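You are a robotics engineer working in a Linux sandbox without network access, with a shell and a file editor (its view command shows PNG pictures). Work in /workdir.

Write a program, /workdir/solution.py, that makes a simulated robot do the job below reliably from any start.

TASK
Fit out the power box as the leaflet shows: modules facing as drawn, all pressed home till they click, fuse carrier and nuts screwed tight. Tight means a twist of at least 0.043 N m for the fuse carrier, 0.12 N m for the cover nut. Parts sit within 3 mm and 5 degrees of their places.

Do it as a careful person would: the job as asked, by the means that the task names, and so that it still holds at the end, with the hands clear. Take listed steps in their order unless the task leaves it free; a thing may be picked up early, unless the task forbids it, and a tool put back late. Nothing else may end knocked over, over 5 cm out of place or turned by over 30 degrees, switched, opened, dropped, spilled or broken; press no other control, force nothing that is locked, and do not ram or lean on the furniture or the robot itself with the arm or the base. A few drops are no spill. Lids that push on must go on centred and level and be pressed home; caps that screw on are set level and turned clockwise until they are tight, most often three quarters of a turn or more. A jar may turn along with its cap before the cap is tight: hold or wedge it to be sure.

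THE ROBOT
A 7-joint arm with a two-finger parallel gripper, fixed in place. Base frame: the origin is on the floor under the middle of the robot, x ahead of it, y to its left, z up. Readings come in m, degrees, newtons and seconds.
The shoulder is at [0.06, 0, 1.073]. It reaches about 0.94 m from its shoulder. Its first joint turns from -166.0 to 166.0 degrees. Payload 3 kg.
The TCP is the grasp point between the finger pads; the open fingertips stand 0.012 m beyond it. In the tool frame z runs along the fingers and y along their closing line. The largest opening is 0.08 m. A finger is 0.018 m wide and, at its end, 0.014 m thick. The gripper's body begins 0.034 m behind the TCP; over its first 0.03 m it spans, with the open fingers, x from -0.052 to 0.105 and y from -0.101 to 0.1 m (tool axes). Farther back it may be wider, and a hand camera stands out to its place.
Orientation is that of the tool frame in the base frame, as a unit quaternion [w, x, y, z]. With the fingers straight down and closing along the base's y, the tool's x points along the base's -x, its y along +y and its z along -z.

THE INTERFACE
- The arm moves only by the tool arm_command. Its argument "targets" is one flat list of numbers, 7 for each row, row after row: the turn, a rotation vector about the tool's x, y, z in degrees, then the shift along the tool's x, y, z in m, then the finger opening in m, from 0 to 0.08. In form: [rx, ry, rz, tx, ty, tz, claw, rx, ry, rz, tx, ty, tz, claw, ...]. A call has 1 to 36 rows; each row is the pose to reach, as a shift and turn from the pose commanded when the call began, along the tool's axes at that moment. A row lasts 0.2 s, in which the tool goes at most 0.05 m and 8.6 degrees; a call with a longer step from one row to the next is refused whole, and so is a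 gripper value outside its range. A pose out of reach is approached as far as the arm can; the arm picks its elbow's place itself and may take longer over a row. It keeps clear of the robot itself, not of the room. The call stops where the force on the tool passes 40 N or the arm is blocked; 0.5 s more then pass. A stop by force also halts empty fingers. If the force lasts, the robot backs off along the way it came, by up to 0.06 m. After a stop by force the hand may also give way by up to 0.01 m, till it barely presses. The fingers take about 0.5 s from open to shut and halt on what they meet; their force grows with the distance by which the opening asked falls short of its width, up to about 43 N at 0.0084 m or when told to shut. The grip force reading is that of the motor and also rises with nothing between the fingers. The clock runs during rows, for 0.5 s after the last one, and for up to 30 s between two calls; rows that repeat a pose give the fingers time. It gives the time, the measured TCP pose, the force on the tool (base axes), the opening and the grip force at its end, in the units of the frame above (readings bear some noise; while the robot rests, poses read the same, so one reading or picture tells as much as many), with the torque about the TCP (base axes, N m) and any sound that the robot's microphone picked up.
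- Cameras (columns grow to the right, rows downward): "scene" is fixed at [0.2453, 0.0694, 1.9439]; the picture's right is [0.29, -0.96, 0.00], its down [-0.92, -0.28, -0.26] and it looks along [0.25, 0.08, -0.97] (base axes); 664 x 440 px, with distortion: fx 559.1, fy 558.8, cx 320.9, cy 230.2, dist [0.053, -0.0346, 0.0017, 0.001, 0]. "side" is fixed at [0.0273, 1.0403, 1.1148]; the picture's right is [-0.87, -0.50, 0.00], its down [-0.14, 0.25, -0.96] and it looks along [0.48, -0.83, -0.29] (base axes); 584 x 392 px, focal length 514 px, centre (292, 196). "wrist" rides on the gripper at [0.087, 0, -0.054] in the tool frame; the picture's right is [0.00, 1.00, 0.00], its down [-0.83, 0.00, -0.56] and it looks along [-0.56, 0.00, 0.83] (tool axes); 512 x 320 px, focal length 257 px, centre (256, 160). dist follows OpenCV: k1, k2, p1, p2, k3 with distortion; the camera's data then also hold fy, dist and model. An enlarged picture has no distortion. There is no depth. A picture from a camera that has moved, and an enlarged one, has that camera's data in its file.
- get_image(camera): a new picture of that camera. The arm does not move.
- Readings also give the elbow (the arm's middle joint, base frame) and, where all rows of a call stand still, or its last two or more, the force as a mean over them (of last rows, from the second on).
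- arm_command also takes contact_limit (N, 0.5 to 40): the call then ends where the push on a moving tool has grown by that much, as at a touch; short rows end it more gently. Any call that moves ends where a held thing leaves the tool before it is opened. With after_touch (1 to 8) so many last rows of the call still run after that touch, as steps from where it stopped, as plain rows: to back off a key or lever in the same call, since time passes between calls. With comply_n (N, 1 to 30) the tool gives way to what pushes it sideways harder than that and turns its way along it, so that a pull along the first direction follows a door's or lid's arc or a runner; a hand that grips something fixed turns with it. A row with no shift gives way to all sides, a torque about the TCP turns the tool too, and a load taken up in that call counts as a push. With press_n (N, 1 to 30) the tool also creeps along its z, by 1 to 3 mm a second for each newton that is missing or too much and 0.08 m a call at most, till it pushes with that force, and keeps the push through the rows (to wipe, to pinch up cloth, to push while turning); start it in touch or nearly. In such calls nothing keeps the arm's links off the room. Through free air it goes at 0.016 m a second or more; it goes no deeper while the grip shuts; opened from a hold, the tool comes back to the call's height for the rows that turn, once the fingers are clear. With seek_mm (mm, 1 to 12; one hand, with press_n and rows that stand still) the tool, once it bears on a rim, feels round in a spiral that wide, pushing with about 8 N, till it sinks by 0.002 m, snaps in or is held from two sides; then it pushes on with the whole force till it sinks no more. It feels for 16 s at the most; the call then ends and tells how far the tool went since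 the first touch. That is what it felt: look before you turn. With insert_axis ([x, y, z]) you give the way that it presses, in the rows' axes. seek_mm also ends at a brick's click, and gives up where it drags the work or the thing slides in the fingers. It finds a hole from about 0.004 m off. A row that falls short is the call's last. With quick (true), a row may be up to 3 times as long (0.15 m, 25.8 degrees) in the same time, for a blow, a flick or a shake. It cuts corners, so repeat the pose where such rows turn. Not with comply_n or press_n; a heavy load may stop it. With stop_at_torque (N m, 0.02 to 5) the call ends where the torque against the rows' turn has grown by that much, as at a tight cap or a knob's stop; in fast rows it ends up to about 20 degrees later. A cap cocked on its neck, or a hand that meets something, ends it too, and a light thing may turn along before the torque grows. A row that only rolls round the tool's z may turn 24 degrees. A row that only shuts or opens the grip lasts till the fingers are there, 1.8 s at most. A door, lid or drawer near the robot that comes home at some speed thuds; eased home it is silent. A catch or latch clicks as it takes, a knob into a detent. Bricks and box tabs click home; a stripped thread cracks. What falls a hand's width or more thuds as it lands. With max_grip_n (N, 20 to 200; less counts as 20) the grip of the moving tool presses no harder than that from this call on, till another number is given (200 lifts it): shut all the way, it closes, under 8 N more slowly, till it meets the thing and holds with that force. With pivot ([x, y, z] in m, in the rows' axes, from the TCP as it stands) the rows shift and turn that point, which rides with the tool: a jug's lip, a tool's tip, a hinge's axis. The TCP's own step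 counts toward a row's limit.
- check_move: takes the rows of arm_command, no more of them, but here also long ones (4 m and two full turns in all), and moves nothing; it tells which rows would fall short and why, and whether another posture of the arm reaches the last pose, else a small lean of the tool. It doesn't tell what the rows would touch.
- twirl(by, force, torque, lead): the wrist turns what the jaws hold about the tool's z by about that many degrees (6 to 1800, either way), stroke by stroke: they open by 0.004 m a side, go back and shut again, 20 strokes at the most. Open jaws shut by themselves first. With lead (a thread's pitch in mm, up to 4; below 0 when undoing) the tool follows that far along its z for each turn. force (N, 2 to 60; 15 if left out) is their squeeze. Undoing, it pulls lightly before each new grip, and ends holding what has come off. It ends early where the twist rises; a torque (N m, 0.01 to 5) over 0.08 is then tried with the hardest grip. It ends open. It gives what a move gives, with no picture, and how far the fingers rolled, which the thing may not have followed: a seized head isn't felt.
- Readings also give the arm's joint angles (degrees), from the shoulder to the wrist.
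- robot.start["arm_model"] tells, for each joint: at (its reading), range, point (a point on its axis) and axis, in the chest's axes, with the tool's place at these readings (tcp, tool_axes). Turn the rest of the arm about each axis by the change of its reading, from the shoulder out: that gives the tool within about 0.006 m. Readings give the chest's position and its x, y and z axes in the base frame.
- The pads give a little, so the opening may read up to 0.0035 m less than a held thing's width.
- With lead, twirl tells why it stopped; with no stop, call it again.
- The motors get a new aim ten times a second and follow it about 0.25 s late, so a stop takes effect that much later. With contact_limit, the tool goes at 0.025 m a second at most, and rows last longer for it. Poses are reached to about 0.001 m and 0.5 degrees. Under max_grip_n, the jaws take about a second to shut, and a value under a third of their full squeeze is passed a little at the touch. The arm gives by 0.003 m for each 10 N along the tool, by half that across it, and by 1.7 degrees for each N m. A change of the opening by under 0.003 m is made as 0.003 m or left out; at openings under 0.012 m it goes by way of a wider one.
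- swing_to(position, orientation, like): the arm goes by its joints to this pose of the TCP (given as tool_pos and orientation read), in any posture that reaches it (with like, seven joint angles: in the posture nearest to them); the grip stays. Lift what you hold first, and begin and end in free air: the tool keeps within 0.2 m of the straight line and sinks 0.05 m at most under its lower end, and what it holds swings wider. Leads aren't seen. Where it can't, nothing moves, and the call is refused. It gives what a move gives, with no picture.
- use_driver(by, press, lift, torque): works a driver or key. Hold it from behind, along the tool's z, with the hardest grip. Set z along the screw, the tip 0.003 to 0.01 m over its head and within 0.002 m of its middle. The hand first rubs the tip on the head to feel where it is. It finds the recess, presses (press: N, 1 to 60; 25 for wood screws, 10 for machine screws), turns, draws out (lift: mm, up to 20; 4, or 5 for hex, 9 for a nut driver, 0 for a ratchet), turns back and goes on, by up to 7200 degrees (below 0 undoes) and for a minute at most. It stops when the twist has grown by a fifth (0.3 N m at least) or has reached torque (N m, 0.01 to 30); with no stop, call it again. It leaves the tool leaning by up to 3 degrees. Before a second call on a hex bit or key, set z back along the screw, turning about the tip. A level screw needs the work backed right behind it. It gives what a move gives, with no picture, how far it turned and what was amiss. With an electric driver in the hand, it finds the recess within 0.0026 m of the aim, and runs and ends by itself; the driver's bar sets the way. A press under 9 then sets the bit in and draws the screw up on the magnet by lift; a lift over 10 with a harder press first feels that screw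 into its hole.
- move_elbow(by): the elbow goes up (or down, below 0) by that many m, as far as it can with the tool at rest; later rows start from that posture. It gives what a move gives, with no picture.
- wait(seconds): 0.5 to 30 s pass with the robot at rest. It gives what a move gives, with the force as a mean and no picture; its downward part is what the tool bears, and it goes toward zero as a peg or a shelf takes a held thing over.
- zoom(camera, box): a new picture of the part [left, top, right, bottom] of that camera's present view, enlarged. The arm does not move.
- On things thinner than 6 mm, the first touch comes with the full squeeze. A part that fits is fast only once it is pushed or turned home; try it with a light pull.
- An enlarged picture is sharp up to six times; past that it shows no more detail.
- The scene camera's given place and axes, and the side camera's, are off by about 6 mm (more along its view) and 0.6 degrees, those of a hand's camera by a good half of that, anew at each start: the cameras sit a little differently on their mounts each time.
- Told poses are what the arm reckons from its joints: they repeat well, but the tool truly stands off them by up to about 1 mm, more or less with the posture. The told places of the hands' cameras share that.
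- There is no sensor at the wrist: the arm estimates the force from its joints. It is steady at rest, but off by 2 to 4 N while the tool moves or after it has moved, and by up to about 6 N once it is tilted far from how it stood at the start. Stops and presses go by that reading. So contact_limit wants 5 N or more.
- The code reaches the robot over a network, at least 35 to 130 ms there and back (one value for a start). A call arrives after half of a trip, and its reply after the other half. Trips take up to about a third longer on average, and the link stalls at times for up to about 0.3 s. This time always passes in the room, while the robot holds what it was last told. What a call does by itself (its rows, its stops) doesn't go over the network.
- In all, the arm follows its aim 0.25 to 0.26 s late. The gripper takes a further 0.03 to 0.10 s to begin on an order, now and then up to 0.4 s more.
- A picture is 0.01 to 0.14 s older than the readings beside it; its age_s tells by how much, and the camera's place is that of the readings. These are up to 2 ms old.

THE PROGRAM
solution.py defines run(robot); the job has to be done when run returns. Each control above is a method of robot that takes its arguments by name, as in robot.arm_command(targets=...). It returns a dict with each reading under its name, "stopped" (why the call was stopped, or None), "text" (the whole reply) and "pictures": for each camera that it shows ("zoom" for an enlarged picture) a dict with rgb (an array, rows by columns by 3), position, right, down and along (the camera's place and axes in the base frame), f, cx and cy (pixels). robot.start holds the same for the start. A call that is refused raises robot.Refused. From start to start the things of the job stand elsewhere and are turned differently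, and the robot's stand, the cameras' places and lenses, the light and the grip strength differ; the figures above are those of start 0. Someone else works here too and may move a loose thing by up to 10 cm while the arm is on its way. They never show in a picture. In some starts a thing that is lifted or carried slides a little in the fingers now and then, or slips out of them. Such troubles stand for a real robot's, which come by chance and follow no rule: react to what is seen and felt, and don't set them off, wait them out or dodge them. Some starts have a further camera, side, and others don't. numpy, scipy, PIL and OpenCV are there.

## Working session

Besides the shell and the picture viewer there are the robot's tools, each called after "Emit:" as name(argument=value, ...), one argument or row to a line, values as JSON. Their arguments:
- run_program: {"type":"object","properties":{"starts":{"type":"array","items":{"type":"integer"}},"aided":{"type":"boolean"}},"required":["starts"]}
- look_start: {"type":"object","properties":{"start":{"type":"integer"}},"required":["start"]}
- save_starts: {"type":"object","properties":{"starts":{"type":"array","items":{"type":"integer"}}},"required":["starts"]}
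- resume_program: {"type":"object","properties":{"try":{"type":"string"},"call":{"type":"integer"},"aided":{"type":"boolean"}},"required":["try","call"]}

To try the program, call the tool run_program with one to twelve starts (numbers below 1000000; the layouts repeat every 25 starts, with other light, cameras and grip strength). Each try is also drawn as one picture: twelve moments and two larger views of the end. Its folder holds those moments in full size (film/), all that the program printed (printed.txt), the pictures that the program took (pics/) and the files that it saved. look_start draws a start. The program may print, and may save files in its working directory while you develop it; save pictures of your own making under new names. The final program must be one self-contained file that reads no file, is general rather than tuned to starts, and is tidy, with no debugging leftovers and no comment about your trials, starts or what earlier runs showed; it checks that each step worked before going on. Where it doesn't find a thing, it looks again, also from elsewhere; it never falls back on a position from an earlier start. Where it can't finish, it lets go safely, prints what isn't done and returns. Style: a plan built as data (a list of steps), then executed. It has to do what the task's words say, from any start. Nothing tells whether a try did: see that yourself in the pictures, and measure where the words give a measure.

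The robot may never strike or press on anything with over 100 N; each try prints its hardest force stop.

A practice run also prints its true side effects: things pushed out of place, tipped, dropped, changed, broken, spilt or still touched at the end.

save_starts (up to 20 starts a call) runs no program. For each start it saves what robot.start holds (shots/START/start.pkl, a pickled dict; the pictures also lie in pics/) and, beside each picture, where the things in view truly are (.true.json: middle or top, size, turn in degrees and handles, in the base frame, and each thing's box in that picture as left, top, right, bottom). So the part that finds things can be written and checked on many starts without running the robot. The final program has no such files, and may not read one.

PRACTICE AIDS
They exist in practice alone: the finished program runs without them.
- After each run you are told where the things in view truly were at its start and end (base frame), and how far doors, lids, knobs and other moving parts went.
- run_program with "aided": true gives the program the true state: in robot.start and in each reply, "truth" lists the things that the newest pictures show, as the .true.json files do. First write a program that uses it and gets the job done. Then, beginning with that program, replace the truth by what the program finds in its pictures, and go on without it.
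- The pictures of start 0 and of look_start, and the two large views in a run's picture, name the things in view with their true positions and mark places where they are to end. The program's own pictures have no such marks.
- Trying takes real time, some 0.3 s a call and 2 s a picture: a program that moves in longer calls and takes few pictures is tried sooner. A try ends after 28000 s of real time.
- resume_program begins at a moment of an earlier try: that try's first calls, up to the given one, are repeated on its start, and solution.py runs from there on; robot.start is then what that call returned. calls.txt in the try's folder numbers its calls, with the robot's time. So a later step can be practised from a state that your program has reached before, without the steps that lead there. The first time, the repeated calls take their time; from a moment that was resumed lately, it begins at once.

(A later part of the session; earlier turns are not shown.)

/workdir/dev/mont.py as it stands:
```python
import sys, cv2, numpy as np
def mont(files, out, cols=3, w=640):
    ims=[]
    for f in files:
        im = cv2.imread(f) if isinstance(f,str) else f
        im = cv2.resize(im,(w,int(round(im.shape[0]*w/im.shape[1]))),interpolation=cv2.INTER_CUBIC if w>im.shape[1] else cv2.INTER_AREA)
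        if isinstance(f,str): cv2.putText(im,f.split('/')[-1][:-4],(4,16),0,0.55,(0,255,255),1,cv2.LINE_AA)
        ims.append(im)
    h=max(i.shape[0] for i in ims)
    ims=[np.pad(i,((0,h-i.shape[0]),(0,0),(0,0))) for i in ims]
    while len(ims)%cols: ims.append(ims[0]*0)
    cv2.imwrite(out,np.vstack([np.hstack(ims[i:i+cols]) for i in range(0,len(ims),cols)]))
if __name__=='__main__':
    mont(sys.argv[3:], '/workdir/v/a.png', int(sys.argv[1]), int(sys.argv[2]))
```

```bash
cd /workdir && cat parts/g_bench.py
```

```text
# ---------------------------------------------------------------- the bench and what is on it

FINDABLE = {"carrier": 350, "lens": 250, "nut": 300, "knob": 400, "cover": 9000, "rack": 12000,      # least likelihoods
            **dict.fromkeys(NARROW, 800), **dict.fromkeys(SQUARE, 1400)}


def aim(point, yaw, pitch, distance):
    """The tool pose from which the wrist camera sees a point just over its picture's middle."""
    return shift(point) @ Rz(yaw) @ DOWN @ Ry(pitch) @ shift(-apply(CAMERA, unit(np.array([0, -.175, 1])) * distance))


def ways_out(pose, joints):
    """Postures higher up than a pose and nearer to the middle of the arm's reach, the nearest first."""
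    outward = (pose[:3, 3] - SHOULDER) * [1, 1, 0]
    poses = [shift(unit(outward) * np.clip(0.5 - norm(outward), -inward, inward)) @ up(lift) @ pose
             for lift, inward in ((.05, .05), (0, .08), (.12, .12), (.12, 0), (.2, .2), (.32, .32))]
    return [[]] + [[way] for pose in poses if (way := posture(pose, joints)) is not None]


class Bench:
    """Knows where things are, looks for them, and moves the hand among them."""

    def __init__(self, arm, kinds):
        self.arm, self.wanted = arm, list(kinds)
        self.mount, self.tint = np.eye(4), np.zeros(3)
        self.box, self.things = None, []
        self.held = None        # a Thing whose pose is in the tool frame
        self.goal = np.eye(4)   # where the hand set out for last
        self.shunned = []       # such goals after which the present step went wrong
        self.level = np.eye(4)  # axes, in the tool frame, that were level when it was picked up

    @property
    def table(self):
        return self.box[2, 3] - BOX_HEIGHT

    def others(self, thing=None):
        return [other for other in self.things if other is not thing]

    def screens(self, thing=None):
        return self.others(thing) + fingers(self.arm.pose, self.arm.width)

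    def obstacles(self, thing=None):
        return np.concatenate([self.box @ ROOM_BLOCKS, blocks_of(self.others(thing))])

    def view(self, point=None, radius=0.0):
        """The wrist camera's view, enlarged to some radius round a point if one is given."""
        if point is None:
            return balance(View(self.arm.picture(), self.mount), self.tint)
        local = apply(inv(self.arm.pose @ CAMERA @ self.mount), point)
        picture = self.arm.picture(local[:2] / local[2] * 257 + [256, 160], radius / local[2] * 257)
        return balance(View(picture, self.mount), self.tint)

    def is_free(self, route):
        """Whether the robot and what it holds keep their distance from everything on a way through some postures."""
        obstacles = self.obstacles()
        carried = blocks_of(fingers(np.eye(4), self.arm.width) + [self.held] * bool(self.held))
        way = np.vstack([np.linspace(a, b, int(abs(b - a).max() / 3) + 2) for a, b in zip(route, route[1:])])

        def room(joints):
            frames = link_frames(joints)
            return min(arm_gap(joints, obstacles), gaps(frames[-1] @ carried, obstacles).min(), frames[3, 0, 3] - REAR + 0.02)

        needed = np.min([room(way[end]) - 0.003 + 0.001 * abs(way - way[end]).max(1) for end in (0, -1)], 0)
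        return all(room(joints) > min(least, 0.02) for joints, least in zip(way, needed))

    def travel(self, pose, like=None):
        """Swings the tool to a pose in free air, as low as is safe."""
        self.goal, start, end = pose, self.arm.joints, posture(pose, like)
        if end is None:
            raise Trouble("a pose is out of reach")
        routes = [[start, *first, *last, end] for first in ways_out(self.arm.pose, start) for last in ways_out(pose, end)]
        route = next(filter(self.is_free, sorted(routes, key=lambda route: norm(np.diff(route, axis=0), axis=1).sum())), None)
        if route is None:
            raise Trouble("there is no free way to a pose")
        for joints in route[1:]:
            self.arm.swing(joints)

    def can_travel(self, pose):
        try:
            self.travel(pose)
        except Trouble:
            return False
        return True

    def locate_box(self):
        """Looks round for the box, then measures it and the camera's mount from several sides."""
        facing = heading(self.arm.pose[:3, 3] - SHOULDER)
        for azimuth in sorted((-80, -45, 0, 45, 80), key=lambda a: abs(a - facing) + 200 * (abs(a) > 45)):
            ahead = shift(*SHOULDER[:2], 0) @ Rz(azimuth)
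            self.arm.swing(posture(ahead @ shift(.38, 0, 1.2) @ DOWN @ Ry(5)))
            box, likeness = find_box(self.view(), ahead @ shift(.55, 0, .785) @ Rz(-90), 0.4, np.arange(-90, 91, 3))
            if likeness > 0.7:
                break
        else:
            raise Trouble("the box is not to be seen")
        self.box, sightings = box, []
        self.things = [Thing("box", box, mounted=True)]
        self.things += [Thing("leaflet", box @ shift(x, 0.09, -BOX_HEIGHT) @ Rx(60)) for x in (-0.2, 0.2)]     # where it could be
        for yaw, pitch in ((0, -10), (-70, 35), (90, -5), (90, 45), (-60, 0), (0, 30), (50, 20)):
            if len(sightings) < 4 and self.can_travel(aim(box[:3, 3], heading(box[:3, 3] - SHOULDER) + yaw, pitch, 0.32)):
                view = View(self.arm.picture([256, 115], 115), self.mount)
                seen, _ = find_box(view, self.box, 0.025, np.arange(-4, 5))
                seen, quality = refine(BOX_TOP, seen, view, [.01] * 3 + [.05] * 3, (5, 4, 3, 2, 2))
                if quality > 0.5:
                    sightings.append((view.told, inv(view.pose) @ seen))
                    self.mount, self.box, error = calibrate(sightings, self.box)
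        if len(sightings) < 3 or error > 0.003:
            raise Trouble("the views of the box don't agree")
        self.things[0].pose = self.box

    def lookout(self, x, y):
        """The tool pose for a wide view of the table from over a place (from the box), with its near edge at the top."""
        outward = (apply(self.box, [x, y, 0]) - SHOULDER) * [1, 1, 0]
        eye = SHOULDER * [1, 1, 0] + unit(outward) * np.clip(norm(outward), 0.27, 0.53) + [0, 0, self.table + 0.58]
        lean = np.degrees(np.arctan2(-0.275 - apply(inv(self.box), eye)[1], 0.58)) + 32
        return shift(eye) @ Rz(heading(self.box[:, 1])) @ DOWN @ Ry(34.2 - lean) @ shift(-CAMERA[:3, 3])

    def locate_leaflet(self):
        """Also takes the table's colour, by which all other colours are judged."""
        self.travel(self.lookout(0, -0.16))
        view = self.view()
        self.tint += np.median(sample(view.tints, view.project(apply(self.box, patch([0, 0, -BOX_HEIGHT], .24, .02)))[None])[0], 0)
        self.things[1:] = find_leaflet(self.view(), self.box, self.things[:1] + fingers(self.arm.pose, self.arm.width))

    def note(self, thing):
        """Takes in a thing that was seen, if it is likely enough; of each kind only as many stay as the job has."""
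        if thing.likelihood < FINDABLE[thing.kind]:
            return False
        self.things.append(thing)
        kinds = ("fuse", "blank") if thing.kind in ("fuse", "blank") else (thing.kind,)
        alike = [other for other in self.things if other.kind in kinds and not other.mounted]
        if len(alike) > max(sum(map(self.wanted.count, kinds)), 1):
            self.things.remove(min(alike, key=lambda other: other.likelihood))
        return thing in self.things

    def scan(self, x, least):
        """Finds what lies on the part of the table round some x; least is how odd a spot has to be for a closer look."""
        wide, tried = self.view(), []
        for kind in ("cover", "rack"):
            if kind in (*self.wanted, "rack") and not any(thing.kind == kind for thing in self.things):
                thing = find_flat(kind, wide, apply(self.box, patch([x, 0, -BOX_HEIGHT], 0.27, 0.006)), self.screens())
                if self.note(thing) and kind == "rack":
                    self.scan_rack(thing)
        while len(tried) < 30:
            pixel, oddness = oddest_spot(wide, self.box, self.screens(), tried)
            if oddness < least:
                break
            tried.append(pixel)
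            spot = wide.on_level(pixel, self.table + 0.015)
            if abs(apply(inv(self.box), spot)[0] - x) < 0.42:
                self.note(recognise(self.view(spot, 0.06), spot - [0, 0, 0.015], 0.026, self.wanted, self.screens()))

    def scan_rack(self, rack):
        for x in (-0.09, -0.045, 0.045, 0.09):
            if set(CAPS) & set(self.wanted):
                spot = apply(rack.pose, [x, 0, 0])
                self.note(recognise(self.view(spot, 0.04), spot, 0.012, set(CAPS) & set(self.wanted), self.screens(), 1))

    def survey(self, aside=0.0, least=0.75):
        """Forgets the loose things and finds them anew, from three lookouts that are moved aside by so much."""
        self.arm.grip(0.08)
        known = [thing for thing in self.things if not thing.mounted]
        for x in (0.36, 0, -0.36):
            if self.can_travel(self.lookout(x + aside, abs(aside) - 0.16)):
                self.things = [thing for thing in self.things if thing not in known]
                self.scan(x + aside, least)

    def look_round(self):
        self.locate_box()
        self.locate_leaflet()
        self.survey()

    def loose(self, kind):
        """The loose part of a kind that is nearest to the robot; looks again, also from elsewhere, if none is known."""
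        alike = ("fuse", "blank") if kind in ("fuse", "blank") else (kind,)
        for search_again in ((0.0, 0.75), (0.12, 0.5), (-0.12, 0.35), None):
            parts = [thing for thing in self.things if thing.kind in alike and not thing.mounted]
            parts = [thing for thing in parts if thing.kind == kind or thing.tilt > 20]
            if parts:
                return min(parts, key=lambda thing: (thing.kind != kind, norm(thing.middle - SHOULDER)))
            if search_again:
                self.survey(*search_again)
        raise Trouble(f"the {kind} is not to be found")

    def observe(self, part):
        """Looks closely at a loose part; gives it as it lies now, or None, forgetting it, if it isn't there."""
        view, others = self.view(part.middle, part.radius + 0.022), self.screens(part)
        spot = np.r_[part.middle[:2], part.floor]
        if part.kind == "cover":
            seen = likeliest([Thing("cover", fit(part.solids, part.pose, view, others, (.004, .004, .0001, .002, .002, .03), (6, 4, 2, 0)))], view, others)
        else:
            kinds = next(family for family, _ in FAMILIES if part.kind in family)
            on_rack = part.kind in CAPS and part.tilt < 10 and spot[2] > self.table + 0.02
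            seen = recognise(view, spot, 0.014, set(kinds) & set(self.wanted), others, 1 if on_rack else None)
        self.things.remove(part)
        return seen if self.note(seen) else None
```

```bash
cd /workdir && cat parts/h_handling.py
```

```text
# ---------------------------------------------------------------- taking and setting down

HOVER = 0.09
GRIP_HEIGHTS = {**dict.fromkeys(NARROW + SQUARE, .0135), "carrier": .015, "lens": .0145, "knob": .015, "nut": .018, "cover": .0255}


@dataclass
class Grasp:
    """A way to take a part: the tool's pose, what the jaws will span at least and at most, and the posture over it."""
    tool: np.ndarray
    least: float
    width: float
    opening: float
    above: np.ndarray
    cost: float


def pitch_of(tool):
    """By how much the tool leans about its closing line; above 0 the camera's side is the high one."""
    return np.degrees(np.arctan2(tool[2, 0], -tool[2, 2]))


def span_along(thing, axis):
    """Where along an axis the gripped piece of a thing begins and ends."""
    pieces = thing.solids[-1:] if thing.kind == "cover" else thing.solids
    ends = [apply(thing.pose, piece.points) @ axis + side * piece.rounding for piece in pieces for side in (-1, 1)]
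    return np.concatenate(ends).min(), np.concatenate(ends).max()


def upright_grips(kind):
    """The tool's poses, from a part, in which it is mounted."""
    aside = 0.015 if kind == "cover" else 0     # so that the ends of its windows are in view
    return up(GRIP_HEIGHTS[kind]) @ Rz(np.arange(0, 360, 15 if kind in ROUND else 180)) @ DOWN @ shift(aside, 0, 0)


def shortfall(kind, in_hand):
    """How far over its seat a part that is held so has to stay, for the fingertips to go no lower than is right."""
    return max(GRIP_HEIGHTS[kind] - 0.013 - min(finger.floor for finger in fingers(inv(in_hand), 0.03)), 0)


def over_floor(tool, floor):
    """A tool pose, raised as far as its fingertips need to clear a floor."""
    return up(max(floor + 0.0025 - fingers(tool, 0)[0].floor, 0)) @ tool


def grip_lines(part):
    """The nearly level lines along which the jaws can shut on a part: each one's heading, a point on it, and a cost."""
    centre = apply(part.pose, [0, 0, {"cover": .021, "carrier": .008}.get(part.kind, .007)])
    lines = [(part.pose[:3, 1], centre, 0)]
    if part.kind != "cover":
        lines += [(part.pose[:3, 0], centre, 0), (part.pose[:3, 2], part.middle, 1)]
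    if part.kind in ROUND and not 25 < part.tilt < 155:
        lines += [((part.pose @ Rz(yaw))[:3, 0], centre, 0) for yaw in (30, 60, 120, 150)]
    return [(heading(axis), point, cost) for axis, point, cost in lines if abs(axis[2]) < 0.35]


def leaning_grips(part):
    """Tool poses with the jaws flat on two opposite sides of a part, at various leans, each with a cost."""
    return [(over_floor(shift(point) @ Rz(line + side) @ DOWN @ Ry(pitch) @ up(-0.003), part.floor), cost)
            for line, point, cost in grip_lines(part) for side in (-90, 90) for pitch in (0, 15, -15, 25, -25, 35, -35, 45, 52, 60)]


def makeshift_grips(part):
    """As leaning_grips, for a part that is hard to get at: askew, high up on it or off its middle."""
    lines = grip_lines(part)
    centre, top = lines[0][1] if part.kind == "cover" else part.middle, part.corners[:, 2].max()
    for yaw in np.arange(0, 360, 9) + (lines[0][0] if lines else 0):
        askew = min([abs((yaw - line) % 180 - 90) for line, _, _ in lines], default=0)
        asides = (0,) if askew > 14 else (0, -.03, .03) if part.kind == "cover" else (0, -.009, .009)
        for aside, pitch, high in product(asides, (0, 15, -15, 30, -30, 42, 52, 60), (0, 1)):
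            if askew < 10 or part.kind != "cover":
                tool = shift(centre) @ Rz(yaw) @ shift(aside, 0, 0) @ DOWN @ Ry(pitch) @ up(-0.005)
                floor = max(part.floor, top - 0.015) if high else part.floor
                yield over_floor(tool, floor), (askew / 25) ** 2 + 0.7 * bool(aside) + 0.7 * high


def rests(kind):
    """How a part can be turned to be let go of on the table, those ways first that leave it nearest to upright."""
    if kind in CAPS:
        return Ry([0, 20, -20, 32, -32, 90, -90, 110, -110, 130, -130])     # from a slant it settles on its foot or its side
    if kind == "carrier":
        return Ry([90, -90, 110, -110])
    return [np.eye(4)] if kind == "cover" else [*Ry([0, 81, -81]), *Rx([75, -75]), *Ry([103, -103]), *Rx([103, -103])]


def can_rest(in_hand, rest):
    """Whether the hand is clear of the table when what it holds so is turned as a rest says."""
    tool = rest @ inv(in_hand)
    return abs(tool[2, 1]) < 0.3 and -40 < pitch_of(tool) < 62


class Handler(Bench):
    """Picks parts up, and turns them over on the table until they can be taken the way that they are mounted."""

    def approach(self, tool, opening, part=None, nearest=0.0005):
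        """The posture over a tool pose from which the hand comes straight down to it, and its cost; None if it can't."""
        joints = posture(tool)
        above = None if joints is None else posture(up(HOVER) @ tool, joints)
        if above is None or abs(above - joints).max() > 45:
            return None
        obstacles = self.obstacles(part)
        hand = min(arm_gap(joints, obstacles), arm_gap(above, obstacles))
        tips = gaps(blocks_of(fingers(tool, opening)), obstacles[1:]).min()
        if hand < nearest or tips < 0.0005:
            return None
        cost = (strain(joints) + strain(above)) / 2 + 0.01 / (hand + 0.005) + 0.004 / (tips + 0.003) + 2 * (1 + tool[2, 2]) ** 2
        return above, cost + sum(distance < 0.02 and angle < 12 for distance, angle in (apart(goal, up(HOVER) @ tool) for goal in self.shunned))

    def grasp(self, part, tool, cost, firm):
        """The Grasp for a tool pose, centred between the part's sides; None if there is no room for it."""
        closing = tool[:3, 1]
        low, high = span_along(part, closing)
        tool, width = shift(closing * ((low + high) / 2 - tool[:3, 3] @ closing)) @ tool, high - low
        for slack, tight in ((0.014, 0), (0.007, 1)):
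            if width + slack <= 0.08 and (way := self.approach(tool, width + slack, part, 0.0005 if firm else -0.003)):
                turning = apart(self.arm.pose, tool)[1]
                cost += way[1] + tight + 0.7 * (turning > 12) + turning / 300
                return Grasp(tool, width - 0.006 if firm else 0.008, width, width + slack, way[0], cost)
        return None

    def grasps(self, part, grips, firm=True):
        return sorted(filter(None, (self.grasp(part, *grip, firm) for grip in grips)), key=lambda grasp: grasp.cost)

    def delivery(self, kind, in_hand, width, place):
        """For a part that is held so: its pose at its place, the posture over it and the cost; None if there is none."""
        turns = range(0, 360, 15) if kind in ROUND else (0,) if kind in ("socket", "dimmer", "switch", "main switch", "data") else (0, 180)
        short = up(shortfall(kind, in_hand) + 0.001)
        ways = [(place @ Rz(yaw), self.approach(short @ place @ Rz(yaw) @ inv(in_hand), width + 0.008)) for yaw in turns]
        return min(((pose, *way) for pose, way in ways if way), key=lambda option: option[2], default=None)

    def final_grasp(self, part, place):
        """The best Grasp with which a part can go straight to its place; None if there is none."""
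        tools = shift(part.pose[:3, 3]) @ Rz(heading(part.pose[:, 0])) @ upright_grips(part.kind) if part.tilt < 12 else []
        grips = leaning_grips(part) if part.kind == "carrier" and part.tilt < 135 else [(tool, 0) for tool in tools]
        options = []
        for grasp in self.grasps(part, grips):
            if len(options) < 6 and (way := self.delivery(part.kind, inv(grasp.tool) @ part.pose, grasp.width, place)):
                options.append((grasp.cost + way[2], grasp))
        return min(options, key=lambda option: option[0], default=(0, None))[1]

    def open_spots(self, part):
        """Some places on the table, well within reach, with much room round them and not far from the part."""
        spots = apply(self.box, [[x, y, -BOX_HEIGHT] for x in np.arange(-.5, .51, .025) for y in np.arange(-.15, .3, .025)])
        room = gaps(shift(spots) @ block((-1, -1, 1), (1, 1, 60)), blocks_of(self.others(part))).min(1) - part.radius
        reach = norm((spots - SHOULDER)[:, :2], axis=1)
        way = norm(spots - part.middle, axis=1) + norm(spots - self.box[:3, 3], axis=1)
        cost = 0.04 / np.clip(room, 1e-4, 0.09) + 8 * np.maximum(abs(reach - 0.5) - 0.1, 0) + way
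        chosen = []
        for i in np.argsort(cost):
            if room[i] > 0.01 and len(chosen) < 4 and all(norm(spots[i] - spot) > 0.06 for spot in chosen):
                chosen.append(spots[i])
        return chosen

    def outlook(self, part):
        """The cost of standing a part up from where it lies."""
        if part.tilt < 12:
            return 0
        grips = [grip for grip in leaning_grips(part) if can_rest(inv(grip[0]) @ part.pose, np.eye(4))]
        return min([grasp.cost for grasp in self.grasps(part, grips)], default=10)

    def landings(self, part, in_hand, width, rest, like):
        """The ways to set a part that is held so down in a rest, from a posture like this: each one's cost and pose."""
        rest = resting(part.kind, rest)
        for rank, spot in enumerate(self.open_spots(part)):
            for yaw in heading(spot - SHOULDER) - heading((rest @ inv(in_hand))[:, 1]) + 90 + np.arange(-120, 211, 30):
                pose = shift(spot) @ Rz(yaw) @ rest
                if way := self.approach(pose @ inv(in_hand), width + 0.014, part):
                    yield way[1] + 0.2 * rank + abs(way[0] - like).max() / 150 + self.outlook(Thing(part.kind, pose)), pose

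    def regrasp(self, part):
        """A Grasp, and a pose on the open table to set the part down in: as nearly upright as one move can make it."""
        grasps, ways = self.grasps(part, leaning_grips(part)), [*rests(part.kind), part.pose]
        if not grasps:
            grasps, ways = self.grasps(part, makeshift_grips(part), firm=False), [part.pose]
        for rest in ways:
            options = []
            for grasp in grasps:
                if len(options) < 50 and can_rest(inv(grasp.tool) @ part.pose, rest):
                    options += [(grasp.cost + cost, grasp, pose) for cost, pose in
                                self.landings(part, inv(grasp.tool) @ part.pose, grasp.width, rest, grasp.above)]
            if options:
                return min(options, key=lambda option: option[0])[1:]
        raise Trouble(f"there is no way to take the {part.kind}")

    def pick(self, part, grasp):
        """From over the part: comes down on it, grips it and lifts it."""
        self.arm.opening = grasp.opening
        self.arm.glide(up(0.04) @ grasp.tool)
        self.arm.touch(grasp.tool, 0.004)
        if apart(self.arm.pose, grasp.tool)[0] > 0.005:
            raise Trouble(f"the hand met something on its way down to the {part.kind}")
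        self.arm.grip(0)
        if not grasp.least < self.arm.width < grasp.width + 0.003:
            raise Trouble(f"the jaws missed the {part.kind}")
        self.things.remove(part)
        self.held = Thing(part.kind, inv(self.arm.pose) @ part.pose)
        self.held.pose[1, 3] = (inv(grasp.tool) @ part.pose)[1, 3]
        self.level = Ry(-pitch_of(grasp.tool))
        self.arm.glide(up(HOVER) @ self.arm.pose, step=0.02)

    def check_hold(self):
        if self.arm.width < 0.007:
            raise Trouble(f"the {self.held.kind} has left the hand")

    def look_in_hand(self, view):
        """Measures how the part sits between the jaws; it may have slid along the pads or turned on them."""
        tool, held, screens = self.arm.pose, self.held, fingers(self.arm.pose, self.arm.width)
        self.check_hold()
        before, scale = tool @ held.pose, view.scale(apply(tool, held.middle))

        def fitted(guess, rise):
            return refine(held.solids, guess, view, (.002, .001, rise, .015, .08, .015), [2 * scale, 1.2 * scale, 2.5, 2], screens, tool @ self.level)[0]

        def merit(pose):
            distance, angle = apart(before, pose)
            return edge_gain(held.solids, pose, view, screens) - 800 * distance - 0.3 * angle

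        turns = shift(-tool[:3, 3]) @ tool @ Ry(np.arange(-24, 25, 4)) @ shift(-held.middle) @ held.pose
        spots = apply(tool, patch([0, 0, 0], 0.01, 0.001)[:, [0, 2, 1]] + held.middle)
        hits = search(held.solids, turns, spots, view, edge_maps(view.image, scale), screens)
        pose = max((fitted(guess, 0.002) for guess in [before, *[pose for _, pose in hits[:3]]]), key=merit)
        if held.kind in ROUND:      # too small to tell its distance by its size, unless it has plainly slid
            unmoved = fitted(before, 1e-5)
            if apart(before, unmoved)[0] < 0.002 and merit(unmoved) > merit(pose) - 12:
                pose = unmoved
        held.pose = inv(tool) @ pose

    def hand_view(self):
        picture = self.arm.picture() if self.held.kind == "cover" else self.arm.picture([256, 225], 95)
        return balance(View(picture, self.mount), self.tint)

    def let_go(self, slack):
        """Takes the push off, opens the jaws by some slack if they are on something, and draws straight up."""
        self.arm.ease()
        if slack and self.arm.width > 0.003:
            self.arm.grip(self.arm.width + slack)
        self.held = None
        self.arm.glide(up(HOVER) @ self.arm.pose, step=0.02)

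    def set_down(self, pose):
        """Sets the held part down in a pose on the table and draws back."""
        self.travel(up(HOVER) @ pose @ inv(self.held.pose))
        self.check_hold()
        tool, part = pose @ inv(self.held.pose), Thing(self.held.kind, pose, np.inf)
        self.arm.glide(up(0.022) @ tool, rest=1)
        self.arm.touch(up(-0.005) @ tool)
        self.let_go(0.014)
        self.things.append(part)
        return part

    def withdraw(self):
        """From wherever a trouble has left the hand: raises it, and puts what it still holds on the open table."""
        if self.held and self.arm.width < 0.007:
            self.held = None
        if self.box is None:
            return
        if not self.held and self.arm.opening < self.arm.width - 0.003:
            self.arm.ease()
            self.arm.grip(self.arm.width + 0.008)
        self.arm.glide(up(max(self.box[2, 3] + 0.11 - self.arm.pose[2, 3], 0)) @ self.arm.pose, step=0.01)
        if self.held:
            self.look_in_hand(self.hand_view())
            part = Thing(self.held.kind, self.arm.pose @ self.held.pose)
            for rest in [*rests(part.kind), DOWN @ self.held.pose]:
                if can_rest(self.held.pose, rest) and (ways := list(self.landings(part, self.held.pose, self.arm.width, rest, self.arm.joints))):
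                    self.set_down(min(ways, key=lambda way: way[0])[1])
                    return
            raise Trouble(f"there is nowhere to put the {part.kind}")

    def stand_clear(self):
        if self.box is not None:
            self.withdraw()
            self.travel(self.lookout(0, -0.16))

    def fetch(self, kind, place):
        """Ends with a part of this kind in the hand, held so that it can go to its place."""
        part = None
        for _ in range(12):
            fresh = part is not None and part.kind == kind
            part = part if fresh else self.loose(kind)
            grasp, rest = self.final_grasp(part, place), None
            if grasp is None:
                grasp, rest = self.regrasp(part)
            distance, angle = apart(self.arm.pose, up(HOVER) @ grasp.tool)
            if distance > 0.025 or angle > 12:
                self.travel(up(HOVER) @ grasp.tool, grasp.above)
            elif fresh:
                self.pick(part, grasp)
                if rest is None:
                    return
                part = self.set_down(rest)
            part = self.observe(part)
            if part and part.tilt > 20 and {kind, part.kind} == {"fuse", "blank"}:
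                part.kind = kind
        raise Trouble(f"the {kind} could not be brought into the hand")
```

```bash
cd /workdir && cat parts/i_fitting.py; cat mk.sh; cat dev/hooks.py; cat dev/sm.sh; cat dev/res.py; cat dev/ed.py; cat dev/x2.py; cat dev/t10.py
```

```text
# ---------------------------------------------------------------- fitting

TRIES = 10


@dataclass
class Step:
    """A part and its place from the box. Over that place it may meet a rim at the height entry, and is in under sunk."""
    kind: str
    place: np.ndarray
    entry: float
    sunk: float
    finish: str
    torque: float = 0.0
    lead: float = 0.0


class Fitter(Handler):
    """Mounts parts on the box."""

    entered = None      # the part that is in its place but not yet known to be fast

    def sight_box(self, view):
        """The box's pose as it shows in a view, by its own edges and those of the parts on it."""
        mounted = [thing for thing in self.things if thing.mounted and thing.kind in GRIP_HEIGHTS]
        solids = BOX_TOP + [solid.moved(inv(self.box) @ thing.pose) for thing in mounted for solid in thing.solids if solid.paint != "body"]
        screens = fingers(self.arm.pose, self.arm.width)
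        if self.held:
            screens.append(Thing("cover's bars" if self.held.kind == "cover" else self.held.kind, self.arm.pose @ self.held.pose))
        return refine(solids, self.box, view, (.002, .002, .002, .004, .004, .008), (5, 4, 3, 2), screens)[0]

    def align(self, seat, height):
        """Holds the part some height over its seat (from the box), as seen together; gives the tool's pose when seated."""
        for _ in range(4):
            self.look_in_hand(self.hand_view())
            tool = self.sight_box(self.view()) @ seat @ inv(self.held.pose)
            off, angle = (tool - self.arm.pose)[:3, 3] + [0, 0, height], apart(tool, self.arm.pose)[1]
            if norm(off[:2]) < 0.0006 and angle < 1:
                break
            self.arm.glide(up(height) @ tool, rest=2)
        return tool

    def over(self, tool):
        """How much higher the tool is than a pose."""
        return (self.arm.pose - tool)[2, 3]

    def insert(self, step):
        """Brings the held part to its place and lets it in; gives the tool's pose at which it will be home."""
        way = self.delivery(step.kind, self.held.pose, self.arm.width, self.box @ step.place)
        if way is None:
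            raise Trouble(f"the {step.kind} can't reach its place as it is held")
        pose, above, _ = way
        self.travel(up(HOVER) @ pose @ inv(self.held.pose), above)
        self.look_in_hand(self.hand_view())
        self.arm.glide(up(step.entry + 0.007) @ pose @ inv(self.held.pose), rest=2)
        tool = self.align(inv(self.box) @ pose, step.entry + 0.007)
        short = shortfall(step.kind, self.held.pose)
        if short > step.sunk - 0.001:
            raise Trouble(f"the {step.kind} has slid too far between the jaws")
        self.arm.heard = ""
        self.arm.touch(up(short or -0.001) @ tool)
        if self.over(tool) > step.sunk:
            self.check_hold()
            self.arm.move(self.arm.pose, rest=4, press_n=9, seek_mm=4, insert_axis=(-self.arm.pose[2, :3]).tolist())
        self.check_hold()
        if self.over(tool) > step.sunk:
            raise Trouble(f"the {step.kind} didn't go into its place")
        self.entered, self.held = Thing(step.kind, pose, mounted=True), None
        self.things.append(self.entered)
        if short > 0.0005 or tool[2, 2] > -0.995:
            self.let_go(0.008)
            return None
        return tool

    def reach_over(self, height, opening):
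        """Goes over the entered part, ready to come straight down to a height on it; gives that tool pose."""
        part = self.entered
        tools = part.pose @ up(height - GRIP_HEIGHTS[part.kind]) @ upright_grips(part.kind)
        ways = [(tool, *way) for tool in tools if (way := self.approach(tool, opening, part))]
        if not ways:
            raise Trouble(f"the {part.kind} can't be reached in its place")
        tool, above, _ = min(ways, key=lambda way: way[2] + apart(self.arm.pose, way[0])[1] / 300)
        self.travel(up(HOVER) @ tool, above)
        self.arm.opening = opening
        self.arm.glide(up(0.03) @ tool, rest=2)
        return tool

    def press_home(self):
        """Pushes ever harder until the part clicks, and lets go of it."""
        for force in (15, 22, 30, 30):
            if not self.arm.clicked:
                self.arm.move(self.arm.pose, rest=6, press_n=force)
        for _ in range(5):
            if not self.arm.clicked and self.arm.move(up(-0.001) @ self.arm.pose, rest=1):
                break
        self.let_go(0.008)

    def snap(self, step, tool):
        """Presses the part home with the grip that brought it; failing that, with the shut fingertips on its top."""
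        if tool is not None:
            self.press_home()
        if not self.arm.clicked:
            self.arm.touch(up(-0.002) @ self.reach_over(CORNERS[step.kind][:, 2].max() + 0.012, 0.0))
            self.press_home()
        if not self.arm.clicked:
            raise Trouble(f"the {step.kind} didn't click")

    def screw(self, step, tool):
        """Runs the part down its thread until it takes the twist asked for, and turns on a little for a margin."""
        if tool is None:
            width = np.ptp(CORNERS[step.kind][:, 0])
            tool = self.reach_over(GRIP_HEIGHTS[step.kind], width + 0.012)
            self.arm.touch(up(0.004) @ tool)
            self.arm.grip(0)
            if abs(self.arm.width - width) > 0.004:
                self.things.remove(self.entered)
                self.entered = None
                raise Trouble(f"the {step.kind} is no longer in its place")
        self.arm.move(self.arm.pose, rest=4, press_n=5)
        for by, lead in ((360, step.lead), *[(1080, step.lead / 4)] * 3):
            if self.arm.twirl(by, step.torque, lead):
                break
            self.arm.glide(up(-self.over(tool)) @ self.arm.pose, step=0.004)
        else:
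            raise Trouble(f"the {step.kind} didn't come tight")
        self.arm.twirl(45, 1.5 * step.torque, step.lead / 4)
        self.let_go(0)

    def lay(self, step, tool):
        if tool is not None:
            self.let_go(0.008)

    def confirm(self, step):
        """Checks by eye that the part has stayed in its place."""
        part = self.entered
        view, others = self.view(part.middle, part.radius + 0.03), self.screens(part)
        pose = self.sight_box(view) @ inv(self.box) @ part.pose
        guesses = [Thing(part.kind, fit(part.solids, up(height) @ pose, view, others, (.002, .002, .002, .03, .03, .03), (2, 1.2, 0)))
                   for height in (0, 0.004, 0.008)]
        seen = likeliest(guesses, view, others)
        if seen.likelihood < guesses[0].likelihood + 120:
            seen = guesses[0]
        distance, angle = apart(pose, seen.pose)
        if seen.likelihood < -150 or distance > 0.003 or angle > 5:
            raise Trouble(f"the {step.kind} doesn't sit in its place")
        return pose, seen

    def fit_part(self, step):
        """One try at a step, from where an earlier one left it."""
        tool = None
        if self.entered is None:
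            self.fetch(step.kind, self.box @ step.place)
            tool = self.insert(step)
        getattr(self, step.finish)(step, tool)
        self.confirm(step)
        self.entered = None
        self.wanted.remove(step.kind)
        self.shunned = []

    def persist(self, name, action):
        """Does something; after a trouble it frees the hand, looks round anew and tries again. Tells if it worked."""
        for attempt in range(TRIES):
            try:
                if attempt:
                    self.withdraw()
                    if self.entered is None and len(self.things) > 3:
                        self.survey()
                action()
                return True
            except Trouble as trouble:
                print(f"{name}, try {attempt + 1}: {trouble}")
                self.shunned.append(self.goal)
        return False


PLAN = [
    *[Step(kind, place, .020, .0165, "snap") for kind, place in zip(("socket", "switch", "socket", "switch", "dimmer"), BACK_ROW)],
    *[Step(kind, place, .020, .0165, "snap") for kind, place in
      zip(("fuse", "blank", "main switch", "lamp", "charger", "charger", "data", "data"), FRONT_ROW)],
    Step("carrier", FRONT_ROW[0] @ up(.012), .022, .012, "screw", torque=0.043, lead=2.0),
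    Step("lens", FRONT_ROW[3] @ up(.012), .006, .0038, "snap"),
    Step("knob", BACK_ROW[4] @ up(.012), .009, .006, "snap"),
    Step("cover", np.eye(4), .017, .004, "lay"),
    *[Step("nut", stud @ up(.008), .009, .007, "screw", torque=0.12, lead=0.8) for stud in STUDS],
]


def carry_out(fitter, steps):
    """Takes the steps in their order, and tells which are left undone."""
    steps = list(steps)
    while steps and fitter.persist(steps[0].kind, lambda: fitter.fit_part(steps[0])):
        steps.pop(0)
    return steps


def run(robot):
    fitter = Fitter(Arm(robot), [step.kind for step in PLAN])
    undone = carry_out(fitter, PLAN) if fitter.persist("looking round", fitter.look_round) else PLAN
    fitter.persist("clearing the hand", fitter.stand_clear)
    print("Not done: " + ", ".join(step.kind for step in undone) if undone else "The power box is fitted out.")
#!/bin/bash
# mk.sh [extra files...]: development build
cd /workdir; cat parts/*.py dev/hooks.py "$@" > solution.py; python -c "compile(open('solution.py').read(),'s','exec')"


# ================================================================ development hooks
import pickle, time, os, traceback, base64
np.set_printoptions(suppress=True, linewidth=200, precision=1)
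LOG = open('log.txt', 'w'); DEV = dict(calls=0, pics=0, f=None, t0=time.time())
say = print
def print(*a):
    f = DEV['f']; say('[%d %.0fs]' % (DEV['calls'], f.arm.reading['time'] if f else 0), *a, file=LOG, flush=True)
def xyzy(T): return np.r_[np.round(T[:3,3]*1000,1), np.round(Rotation.from_matrix(T[:3,:3]).as_euler('ZYX',degrees=True),1)].tolist()
def wrap(cls, name, after=None, before=None):
    old = getattr(cls, name)
    def new(self, *a, **k):
        m = before(self, *a, **k) if before else None
        r = old(self, *a, **k)
        if after: after(self, r, m, *a, **k)
        return r
    setattr(cls, name, new)
def overlay(view, items, text, screens=()):
    im = np.uint8(view.rgb[:, :, ::-1]).copy()
    for solids, pose in items:
        for p in outline(solids, pose, view, screens)[1]: cv2.circle(im, tuple(np.round(p*16).astype(int)), 12, (255,0,255), -1, cv2.LINE_AA, 4)
    cv2.putText(im, '%d %s' % (DEV['calls'], text), (4, 20), 0, .7, (0,255,255), 2)
    cv2.imwrite('o%04d_%s.jpg' % (DEV['calls'], text.split()[0]), im)
def _call(self, r, m, control, **k):
    DEV['calls'] += 1; t = self.reading['text']; head = t[:t.find('time:')].strip().replace('\n', ' ')
    if head or self.reading.get('heard'): print('     >', control, head[:260], '|', self.reading.get('heard') or '')
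wrap(Arm, 'call', _call)
def _pic(self, r, m, *a):
    DEV['calls'] += 1; f = DEV['f']
    if KEEP: pickle.dump(dict(r, tool=self.pose, width=self.width, mount=f.mount, tint=f.tint, box=f.box, things=[(t.kind, t.pose, t.mounted) for t in f.things], held=f.held and (f.held.kind, f.held.pose)), open('p%04d.pkl' % DEV['calls'], 'wb'))
wrap(Arm, 'picture', _pic)
def _view(self, r, m, *a): DEV['view'] = r
wrap(Bench, 'view', _view)
def _note(self, r, m, thing):
    if thing.kind not in ('cover', 'rack') or r:
        print('   saw', thing.kind, round(thing.likelihood), xyzy(inv(self.box) @ thing.pose), '' if r else 'REJECTED')
        overlay(DEV['view'], [(thing.solids, thing.pose)], 'saw %s %d' % (thing.kind, thing.likelihood), self.screens(thing))
wrap(Bench, 'note', _note)
wrap(Bench, 'locate_box', lambda s, r, m: print('box', xyzy(s.box), 'mount', xyzy(s.mount)))
wrap(Bench, 'survey', lambda s, r, m, *a: print('SURVEY', a, 'missing', [k for k in set(s.wanted) if sum(t.kind == k and not t.mounted for t in s.things) < s.wanted.count(k)]))
def _hand(self, r, m, view):
    d = change(self.held.pose @ inv(m), np.eye(4)); sc = fingers(self.arm.pose, self.arm.width + .002)
    print('   in hand', xyzy(inv(self.held.pose)), 'moved', -d[:3]*1000, -np.degrees(d[3:]), 'gain %.0f' % edge_gain(self.held.solids, self.arm.pose @ self.held.pose, view, sc))
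    overlay(view, [(self.held.solids, self.arm.pose @ self.held.pose)], 'hand', sc)
wrap(Handler, 'look_in_hand', _hand, lambda s, v: s.held.pose.copy())
wrap(Handler, 'pick', lambda s, r, m, part, g: print('  picked', part.kind, 'width %.1f of %.1f' % (s.arm.width*1000, g.width*1000), 'pitch %.0f cost %.1f' % (np.degrees(np.arctan2(g.tool[2,0], -g.tool[2,2])), g.cost)))
wrap(Handler, 'set_down', lambda s, r, m, pose: print('  set down', xyzy(inv(s.box) @ pose), 'pitch %.0f' % np.degrees(np.arctan2(s.arm.pose[2,0], -s.arm.pose[2,2]))))
def _sight(self, r, m, view):
    print('   box seen', xyzy(inv(self.box) @ r))
    overlay(view, [(BOX_TOP + [s.moved(inv(self.box) @ t.pose) for t in self.things if t.mounted and t.kind in GRIP_HEIGHTS for s in t.solids], r)], 'box', fingers(self.arm.pose, self.arm.width) + ([Thing(self.held.kind, self.arm.pose @ self.held.pose)] if self.held else []))
wrap(Fitter, 'sight_box', _sight)
def _state(self, step):
    print('STEP', [i for i, s in enumerate(PLAN) if s is step][0], step.kind, 'real %.0f' % (time.time() - DEV['t0']))
    st = {k: v for k, v in self.__dict__.items() if k not in ('arm', 'things', 'held')}
    st = {k: v for k, v in st.items() if k != 'entered'}
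    if not os.path.exists('state%02d.pkl' % [i for i, s in enumerate(PLAN) if s is step][0]): pickle.dump((st, [dict(t.__dict__) for t in self.things], self.arm.opening, DEV['calls']), open('state%02d.pkl' % [i for i, s in enumerate(PLAN) if s is step][0], 'wb'))
wrap(Fitter, 'fit_part', before=_state)
def _touch(self, r, m, pose, step=0): print('   touch short by %.1f' % ((self.pose - pose)[2, 3] * 1000), self.force - self.idle)
wrap(Arm, 'touch', _touch)
wrap(Arm, 'ease', lambda s, r, m: print('   ease', m[0], s.force - s.idle, '%.1f' % ((s.pose - m[1])[2, 3] * 1000)), lambda s: (s.force - s.idle, s.pose))
def _move(self, r, m, pose, step=0, rest=0, **k):
    if 'press_n' in k: print('   press', k['press_n'], 'SEEK' * ('seek_mm' in k), (self.pose - m)[:3, 3] * 1000, self.force - self.idle)
wrap(Arm, 'move', _move, lambda s, *a, **k: s.pose)
wrap(Arm, 'twirl', lambda s, r, m, *a: print('   twirl', a, 'sank %.1f' % ((m - s.pose)[2, 3] * 1000), s.reading['fingers rolled'], r), lambda s, *a: s.pose)
def _confirm(self, r, m, step):
    pose, seen = r; view = DEV['view']; d = change(pose, seen.pose)
    print('  CONFIRM', step.kind, round(seen.likelihood), 'gain %.0f' % edge_gain(seen.solids, seen.pose, view, self.screens(self.entered)), d[:3] * 1000, np.degrees(d[3:]))
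    overlay(view, [(seen.solids, seen.pose)], 'done', self.screens(self.entered))
wrap(Fitter, 'confirm', _confirm)
wrap(Handler, 'withdraw', before=lambda s: print('  WITHDRAW', s.held and s.held.kind, s.arm.width, s.box is not None and xyzy(inv(s.box) @ s.arm.pose)))
_init = Bench.__init__
def _newinit(self, *a): _init(self, *a); DEV['f'] = self
Bench.__init__ = _newinit
def restore(robot, blob):
    st, things, opening, DEV['calls'] = pickle.loads(base64.b64decode(blob))
    f = Fitter(Arm(robot), []); f.__dict__.update(st); f.things = [Thing(**t) for t in things]; f.arm.opening = opening
    return f
_hh = has_hole
def has_hole(thing, view):
    m, a = (sample(view.tints, view.project(apply(thing.pose, disc(d, 12) / 1000))[None])[0, :, 0] for d in (4, 15))
    print('    hole contrast %.2f' % (np.median(m) - np.median(a))); return _hh(thing, view)
_sw = Arm.swing
def _swing(self, joints):
    a, t = self.joints, self.reading['time']
    try: _sw(self, joints)
    except Trouble as e: print('     SWING FAILED', a, joints, e); raise
    if abs(self.joints - joints).max() > 25 or self.reading['time'] - t > 2.5 + abs(a - joints).max() / 35: print('     odd swing', a, joints, self.joints, '%.1f' % (self.reading['time'] - t))
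Arm.swing = _swing
real_run = run
def run(robot):
    try: (dev_run if 'dev_run' in globals() else real_run)(robot)
    except Exception: print(traceback.format_exc()); say('CRASH', traceback.format_exc()[-300:])
    print('END real %.0f' % (time.time() - DEV['t0']))
KEEP = True
#!/bin/bash
# sm.sh RUN: troubles of each start
for d in /workdir/runs/$1_*; do echo "== $(basename $d) $(grep -c CONFIRM $d/log.txt) done; $(tail -n 2 $d/log.txt | tr '\n' ' ' | cut -c1-120)"; grep -E "try [0-9]+:|Traceback|Error|missing \['" $d/log.txt | cut -c1-170 | head -${2:-12}; done
import sys, base64, pickle
run, k = sys.argv[1], int(sys.argv[2]); body = sys.argv[3] if len(sys.argv) > 3 else f'    print("UNDONE", [s.kind for s in carry_out(f, PLAN[{k}:])])'
raw = open(f'/workdir/runs/{run}/state{k:02d}.pkl', 'rb').read()
open('/workdir/dev/_resume.py', 'w').write(f'def dev_run(robot):\n    f = restore(robot, {base64.b64encode(raw)!r})\n{body}\n')
print('call', pickle.loads(raw)[3])
def sub(f,*pairs):
    f='/workdir/'+(f if '/' in f else 'parts/'+[x for x in __import__('os').listdir('/workdir/parts') if x.startswith(f)][0])
    s=open(f).read()
    for a,b in zip(pairs[::2],pairs[1::2]):
        assert a in s,(f,a)
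        s=s.replace(a,b)
    open(f,'w').write(s)
def between(f,a,b,new):
    f='/workdir/'+(f if '/' in f else 'parts/'+[x for x in __import__('os').listdir('/workdir/parts') if x.startswith(f)][0])
    s=open(f).read(); i=s.index(a); j=s.index(b,i+1) if b else len(s)
    open(f,'w').write(s[:i]+new+s[j:])
def dev_run(robot):
    f = Fitter(Arm(robot), [s.kind for s in PLAN]); arm = f.arm
    seed = int(abs(arm.joints[0]) * 10 + abs(arm.joints[3]) * 1000 + robot.start['pictures']['wrist']['rgb'].sum() % 1000); rng = np.random.default_rng(seed)
    f.look_round()
    n = int(rng.choice([0, 2, 4, 5, 6, 7]))
    carry_out(f, PLAN[:n])
    def shot(name, point, radius):
        local = apply(inv(arm.pose @ CAMERA @ f.mount), point); half = np.clip(radius / local[2] * 257, 27, 160) * np.array([1.6, 1])
        mid = np.clip(local[:2] / local[2] * 257 + [256, 160], half, [512, 320] - half)
        r = robot.zoom(camera='wrist', box=np.r_[mid - half, mid + half].tolist()); DEV['calls'] += 1
        pickle.dump(dict(r['pictures']['zoom'], truth=r.get('truth'), tool=arm.pose, width=arm.width, mount=f.mount, tint=f.tint, box=f.box, things=[(t.kind, t.pose, t.mounted) for t in f.things], held=None), open(name + '.pkl', 'wb'))
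        return r
    f.travel(f.lookout(0, -0.16)); shot('d_ref', f.box[:3, 3], .1)
    kinds = [s.kind for s in PLAN[n:13]]; rng.shuffle(kinds); kinds = kinds[:3] + [['carrier', 'lens', 'knob', 'nut'][rng.integers(4)]]
    for i, (kind, x) in enumerate(zip(kinds, rng.permutation([-.085, -.03, .03, .085]))):
        try:
            step = next(s for s in PLAN if s.kind == kind)
            f.fetch(kind, f.box @ step.place)
            place = f.box @ shift(x, rng.uniform(-.05, .05), .012)
            pose, above, _ = f.delivery(kind, f.held.pose, arm.width, place @ up(.02))
            tool = up(HOVER - .03) @ pose @ inv(f.held.pose); d = np.r_[unit(rng.normal(size=2)) * .02, 0]
            f.travel(shift(-d) @ up(.02) @ tool); arm.glide(shift(-d) @ tool)
            local = tool[:3, :3].T @ d; w = arm.width + .02
            arm.call('arm_command', targets=[v for k, o in ((.6, w), (1.2, w), (1.8, w), (2.4, w), (2.4, w)) for v in (0, 0, 0, *(local * k), o)])
            f.held = None; arm.opening = w; arm.grip(.08); f.wanted.remove(kind)
            print('DROP', i, kind, xyzy(inv(f.box) @ pose))
            f.travel(f.lookout(0, -0.16)); r = shot('d%d_%s_top' % (i, kind.replace(' ', '-')), f.box[:3, 3], .1)
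            shot('d%d_%s_near' % (i, kind.replace(' ', '-')), place[:3, 3], .06)
            if f.can_travel(aim(place[:3, 3], heading(place[:3, 3] - SHOULDER) + rng.uniform(-60, 60), 0, .19)): shot('d%d_%s_close' % (i, kind.replace(' ', '-')), place[:3, 3], .06)
        except Trouble as e:
            print('TROUBLE', e); f.withdraw()
exec(open('/workdir/dev/lib.py').read())
from multiprocessing import Pool
def setup(f):
    d=load(f); v=balance(View(d,d['mount']),d['tint']); things=[Thing(k,p,mounted=m) for k,p,m in d['things']]; return d,v,things
def one(run):
    ims=[]; d,v,things=setup(run+'/d_ref.pkl'); line=run[-7:]+' ref '+' '.join('%s %d'%(k,find_on(things[0],v,{k},things).likelihood) for k in [('switch','knob'),('blank','carrier'),('socket','fuse')][len(run)%2+int(run[-1])%2]); found=[]
    for f in sorted(glob.glob(run+'/d[0-9]*_top.pkl')):
        d,v,things=setup(f); kind=f.split('/')[-1].split('_')[1].replace('-',' '); things+=found; box=d['box']; t0=time.time()
        t=find_on(things[0],v,{kind},things); line+='\n    %s %d (%.0fs)'%(kind,t.likelihood,time.time()-t0)
        fc=f.replace('_top','_close')
        if t.likelihood>FINDABLE[kind]*.5 and os.path.exists(fc):
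            d2,v2,_=setup(fc); s=recognise(v2,np.r_[t.middle[:2],t.floor],.02,{kind},things)
            rays=unit(np.array([t.middle-v.eye,s.middle-v2.eye])); far=np.linalg.lstsq(rays.T*[-1,1],v.eye-v2.eye,rcond=None)[0][1]
            p=v2.eye+rays[1]*far; s2=recognise(v2,p-[0,0,s.middle[2]-s.floor],.006,{kind},things)
            tr=min([x for x in d2['truth'] if 'centre' in x],key=lambda x:norm(np.array(x['centre'])-s2.middle))
            line+=' second %d ang %.0f third %d floor %.1f tilt %.0f truth %s %s'%(s.likelihood,np.degrees(np.arccos(rays[0]@rays[1])),s2.likelihood,(s2.floor-box[2,3])*1000,s2.tilt,tr['name'],np.round((s2.middle-tr['centre'])*1000,1))+' tilt %s'%tr['tilt']
            found.append(s2); ims.append(cv2.resize(draw(v2,[(s2.solids,s2.pose)],text='%s %d'%(kind,s2.likelihood)),(320,200),interpolation=cv2.INTER_AREA))
    print(line,flush=True); return ims
if __name__=='__main__':
  with Pool(2) as P: ims=sum(P.map(one,sorted(glob.glob('/workdir/runs/026_*')),1),[])
  ims+=[0*ims[0]]*(-len(ims)%5)
  cv2.imwrite('/workdir/v/a.png',np.vstack([np.hstack(ims[i:i+5]) for i in range(0,len(ims),5)]))
```

```bash
cd /workdir && ls runs | awk -F_ '{print $1}' | uniq -c | tr '\n' ' '; echo; grep -H -E "left the hand|leaves|has left|slip" runs/*/log.txt | cut -c1-220 | head -50; cat dev/lib.py dev/t5.py | head -60
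```

```text
      1 003       1 004       1 005       1 006       1 007       1 008       1 009       6 010       8 011       1 012       1 013       2 014       1 015       1 016       1 017       1 018       1 019       1 020       1 021       1 022       8 023      10 024       1 025      10 026 
import glob, json, pickle, sys, time, os
for f in sorted(glob.glob('/workdir/parts/*.py')): exec(compile(open(f).read(), f, 'exec'))
sys.path.insert(0,'/workdir/dev')
from mont import mont
np.set_printoptions(suppress=True, linewidth=200, precision=3)
def load(f): return pickle.load(open(f,'rb'))
def draw(view, items, scale=1, screens=(), text=''):
    im = cv2.resize(np.uint8(view.rgb[:,:,::-1]), None, fx=scale, fy=scale, interpolation=cv2.INTER_CUBIC)
    for solids, pose in items:
        px = outline(solids, pose, view, screens)[1]
        for p in (px+0.5)*scale-0.5: cv2.circle(im, tuple(np.round(p*16).astype(int)), 16, (255,0,255), -1, cv2.LINE_AA, 4)
    cv2.putText(im,text,(4,24),0,.9,(0,255,255),2)
    return im
def xyzy(T): return np.r_[np.round(T[:3,3]*1000,1), np.round(Rotation.from_matrix(T[:3,:3]).as_euler('ZYX',degrees=True),1)].tolist()
def short(n): return {'cover plate':'cover','dimmer knob':'knob','lamp lens':'lens'}.get(n,n.replace(' module',''))
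exec(open('/workdir/dev/lib.py').read())
class FakeArm:
    def __init__(s): s.pose=shift(.4,0,1)@DOWN; s.width=.08; s.joints=posture(s.pose)
def state(run,k):
    st,things,op,calls=load(f'/workdir/runs/{run}/state{k:02d}.pkl'); f=Fitter(FakeArm(),[]); f.__dict__.update(st); f.things=[Thing(**t) for t in things]; return f
def pitch(T): return round(np.degrees(np.arctan2(T[2,0],-T[2,2])))
if __name__=='__main__':
    f=state('017_start1',13); p=f.loose('carrier'); p.pose=shift(p.pose[:3,3])@Rz(heading(p.pose[:,2]))@Ry(p.tilt)
    t=time.time(); g,r=f.regrasp(p); print(g.width,g.opening,pitch(g.tool),g.cost,xyzy(inv(f.box)@r),time.time()-t)
    p.pose=r; t=time.time(); g=f.final_grasp(p,f.box@PLAN[13].place); print(g.width,pitch(g.tool),g.cost,time.time()-t)
```

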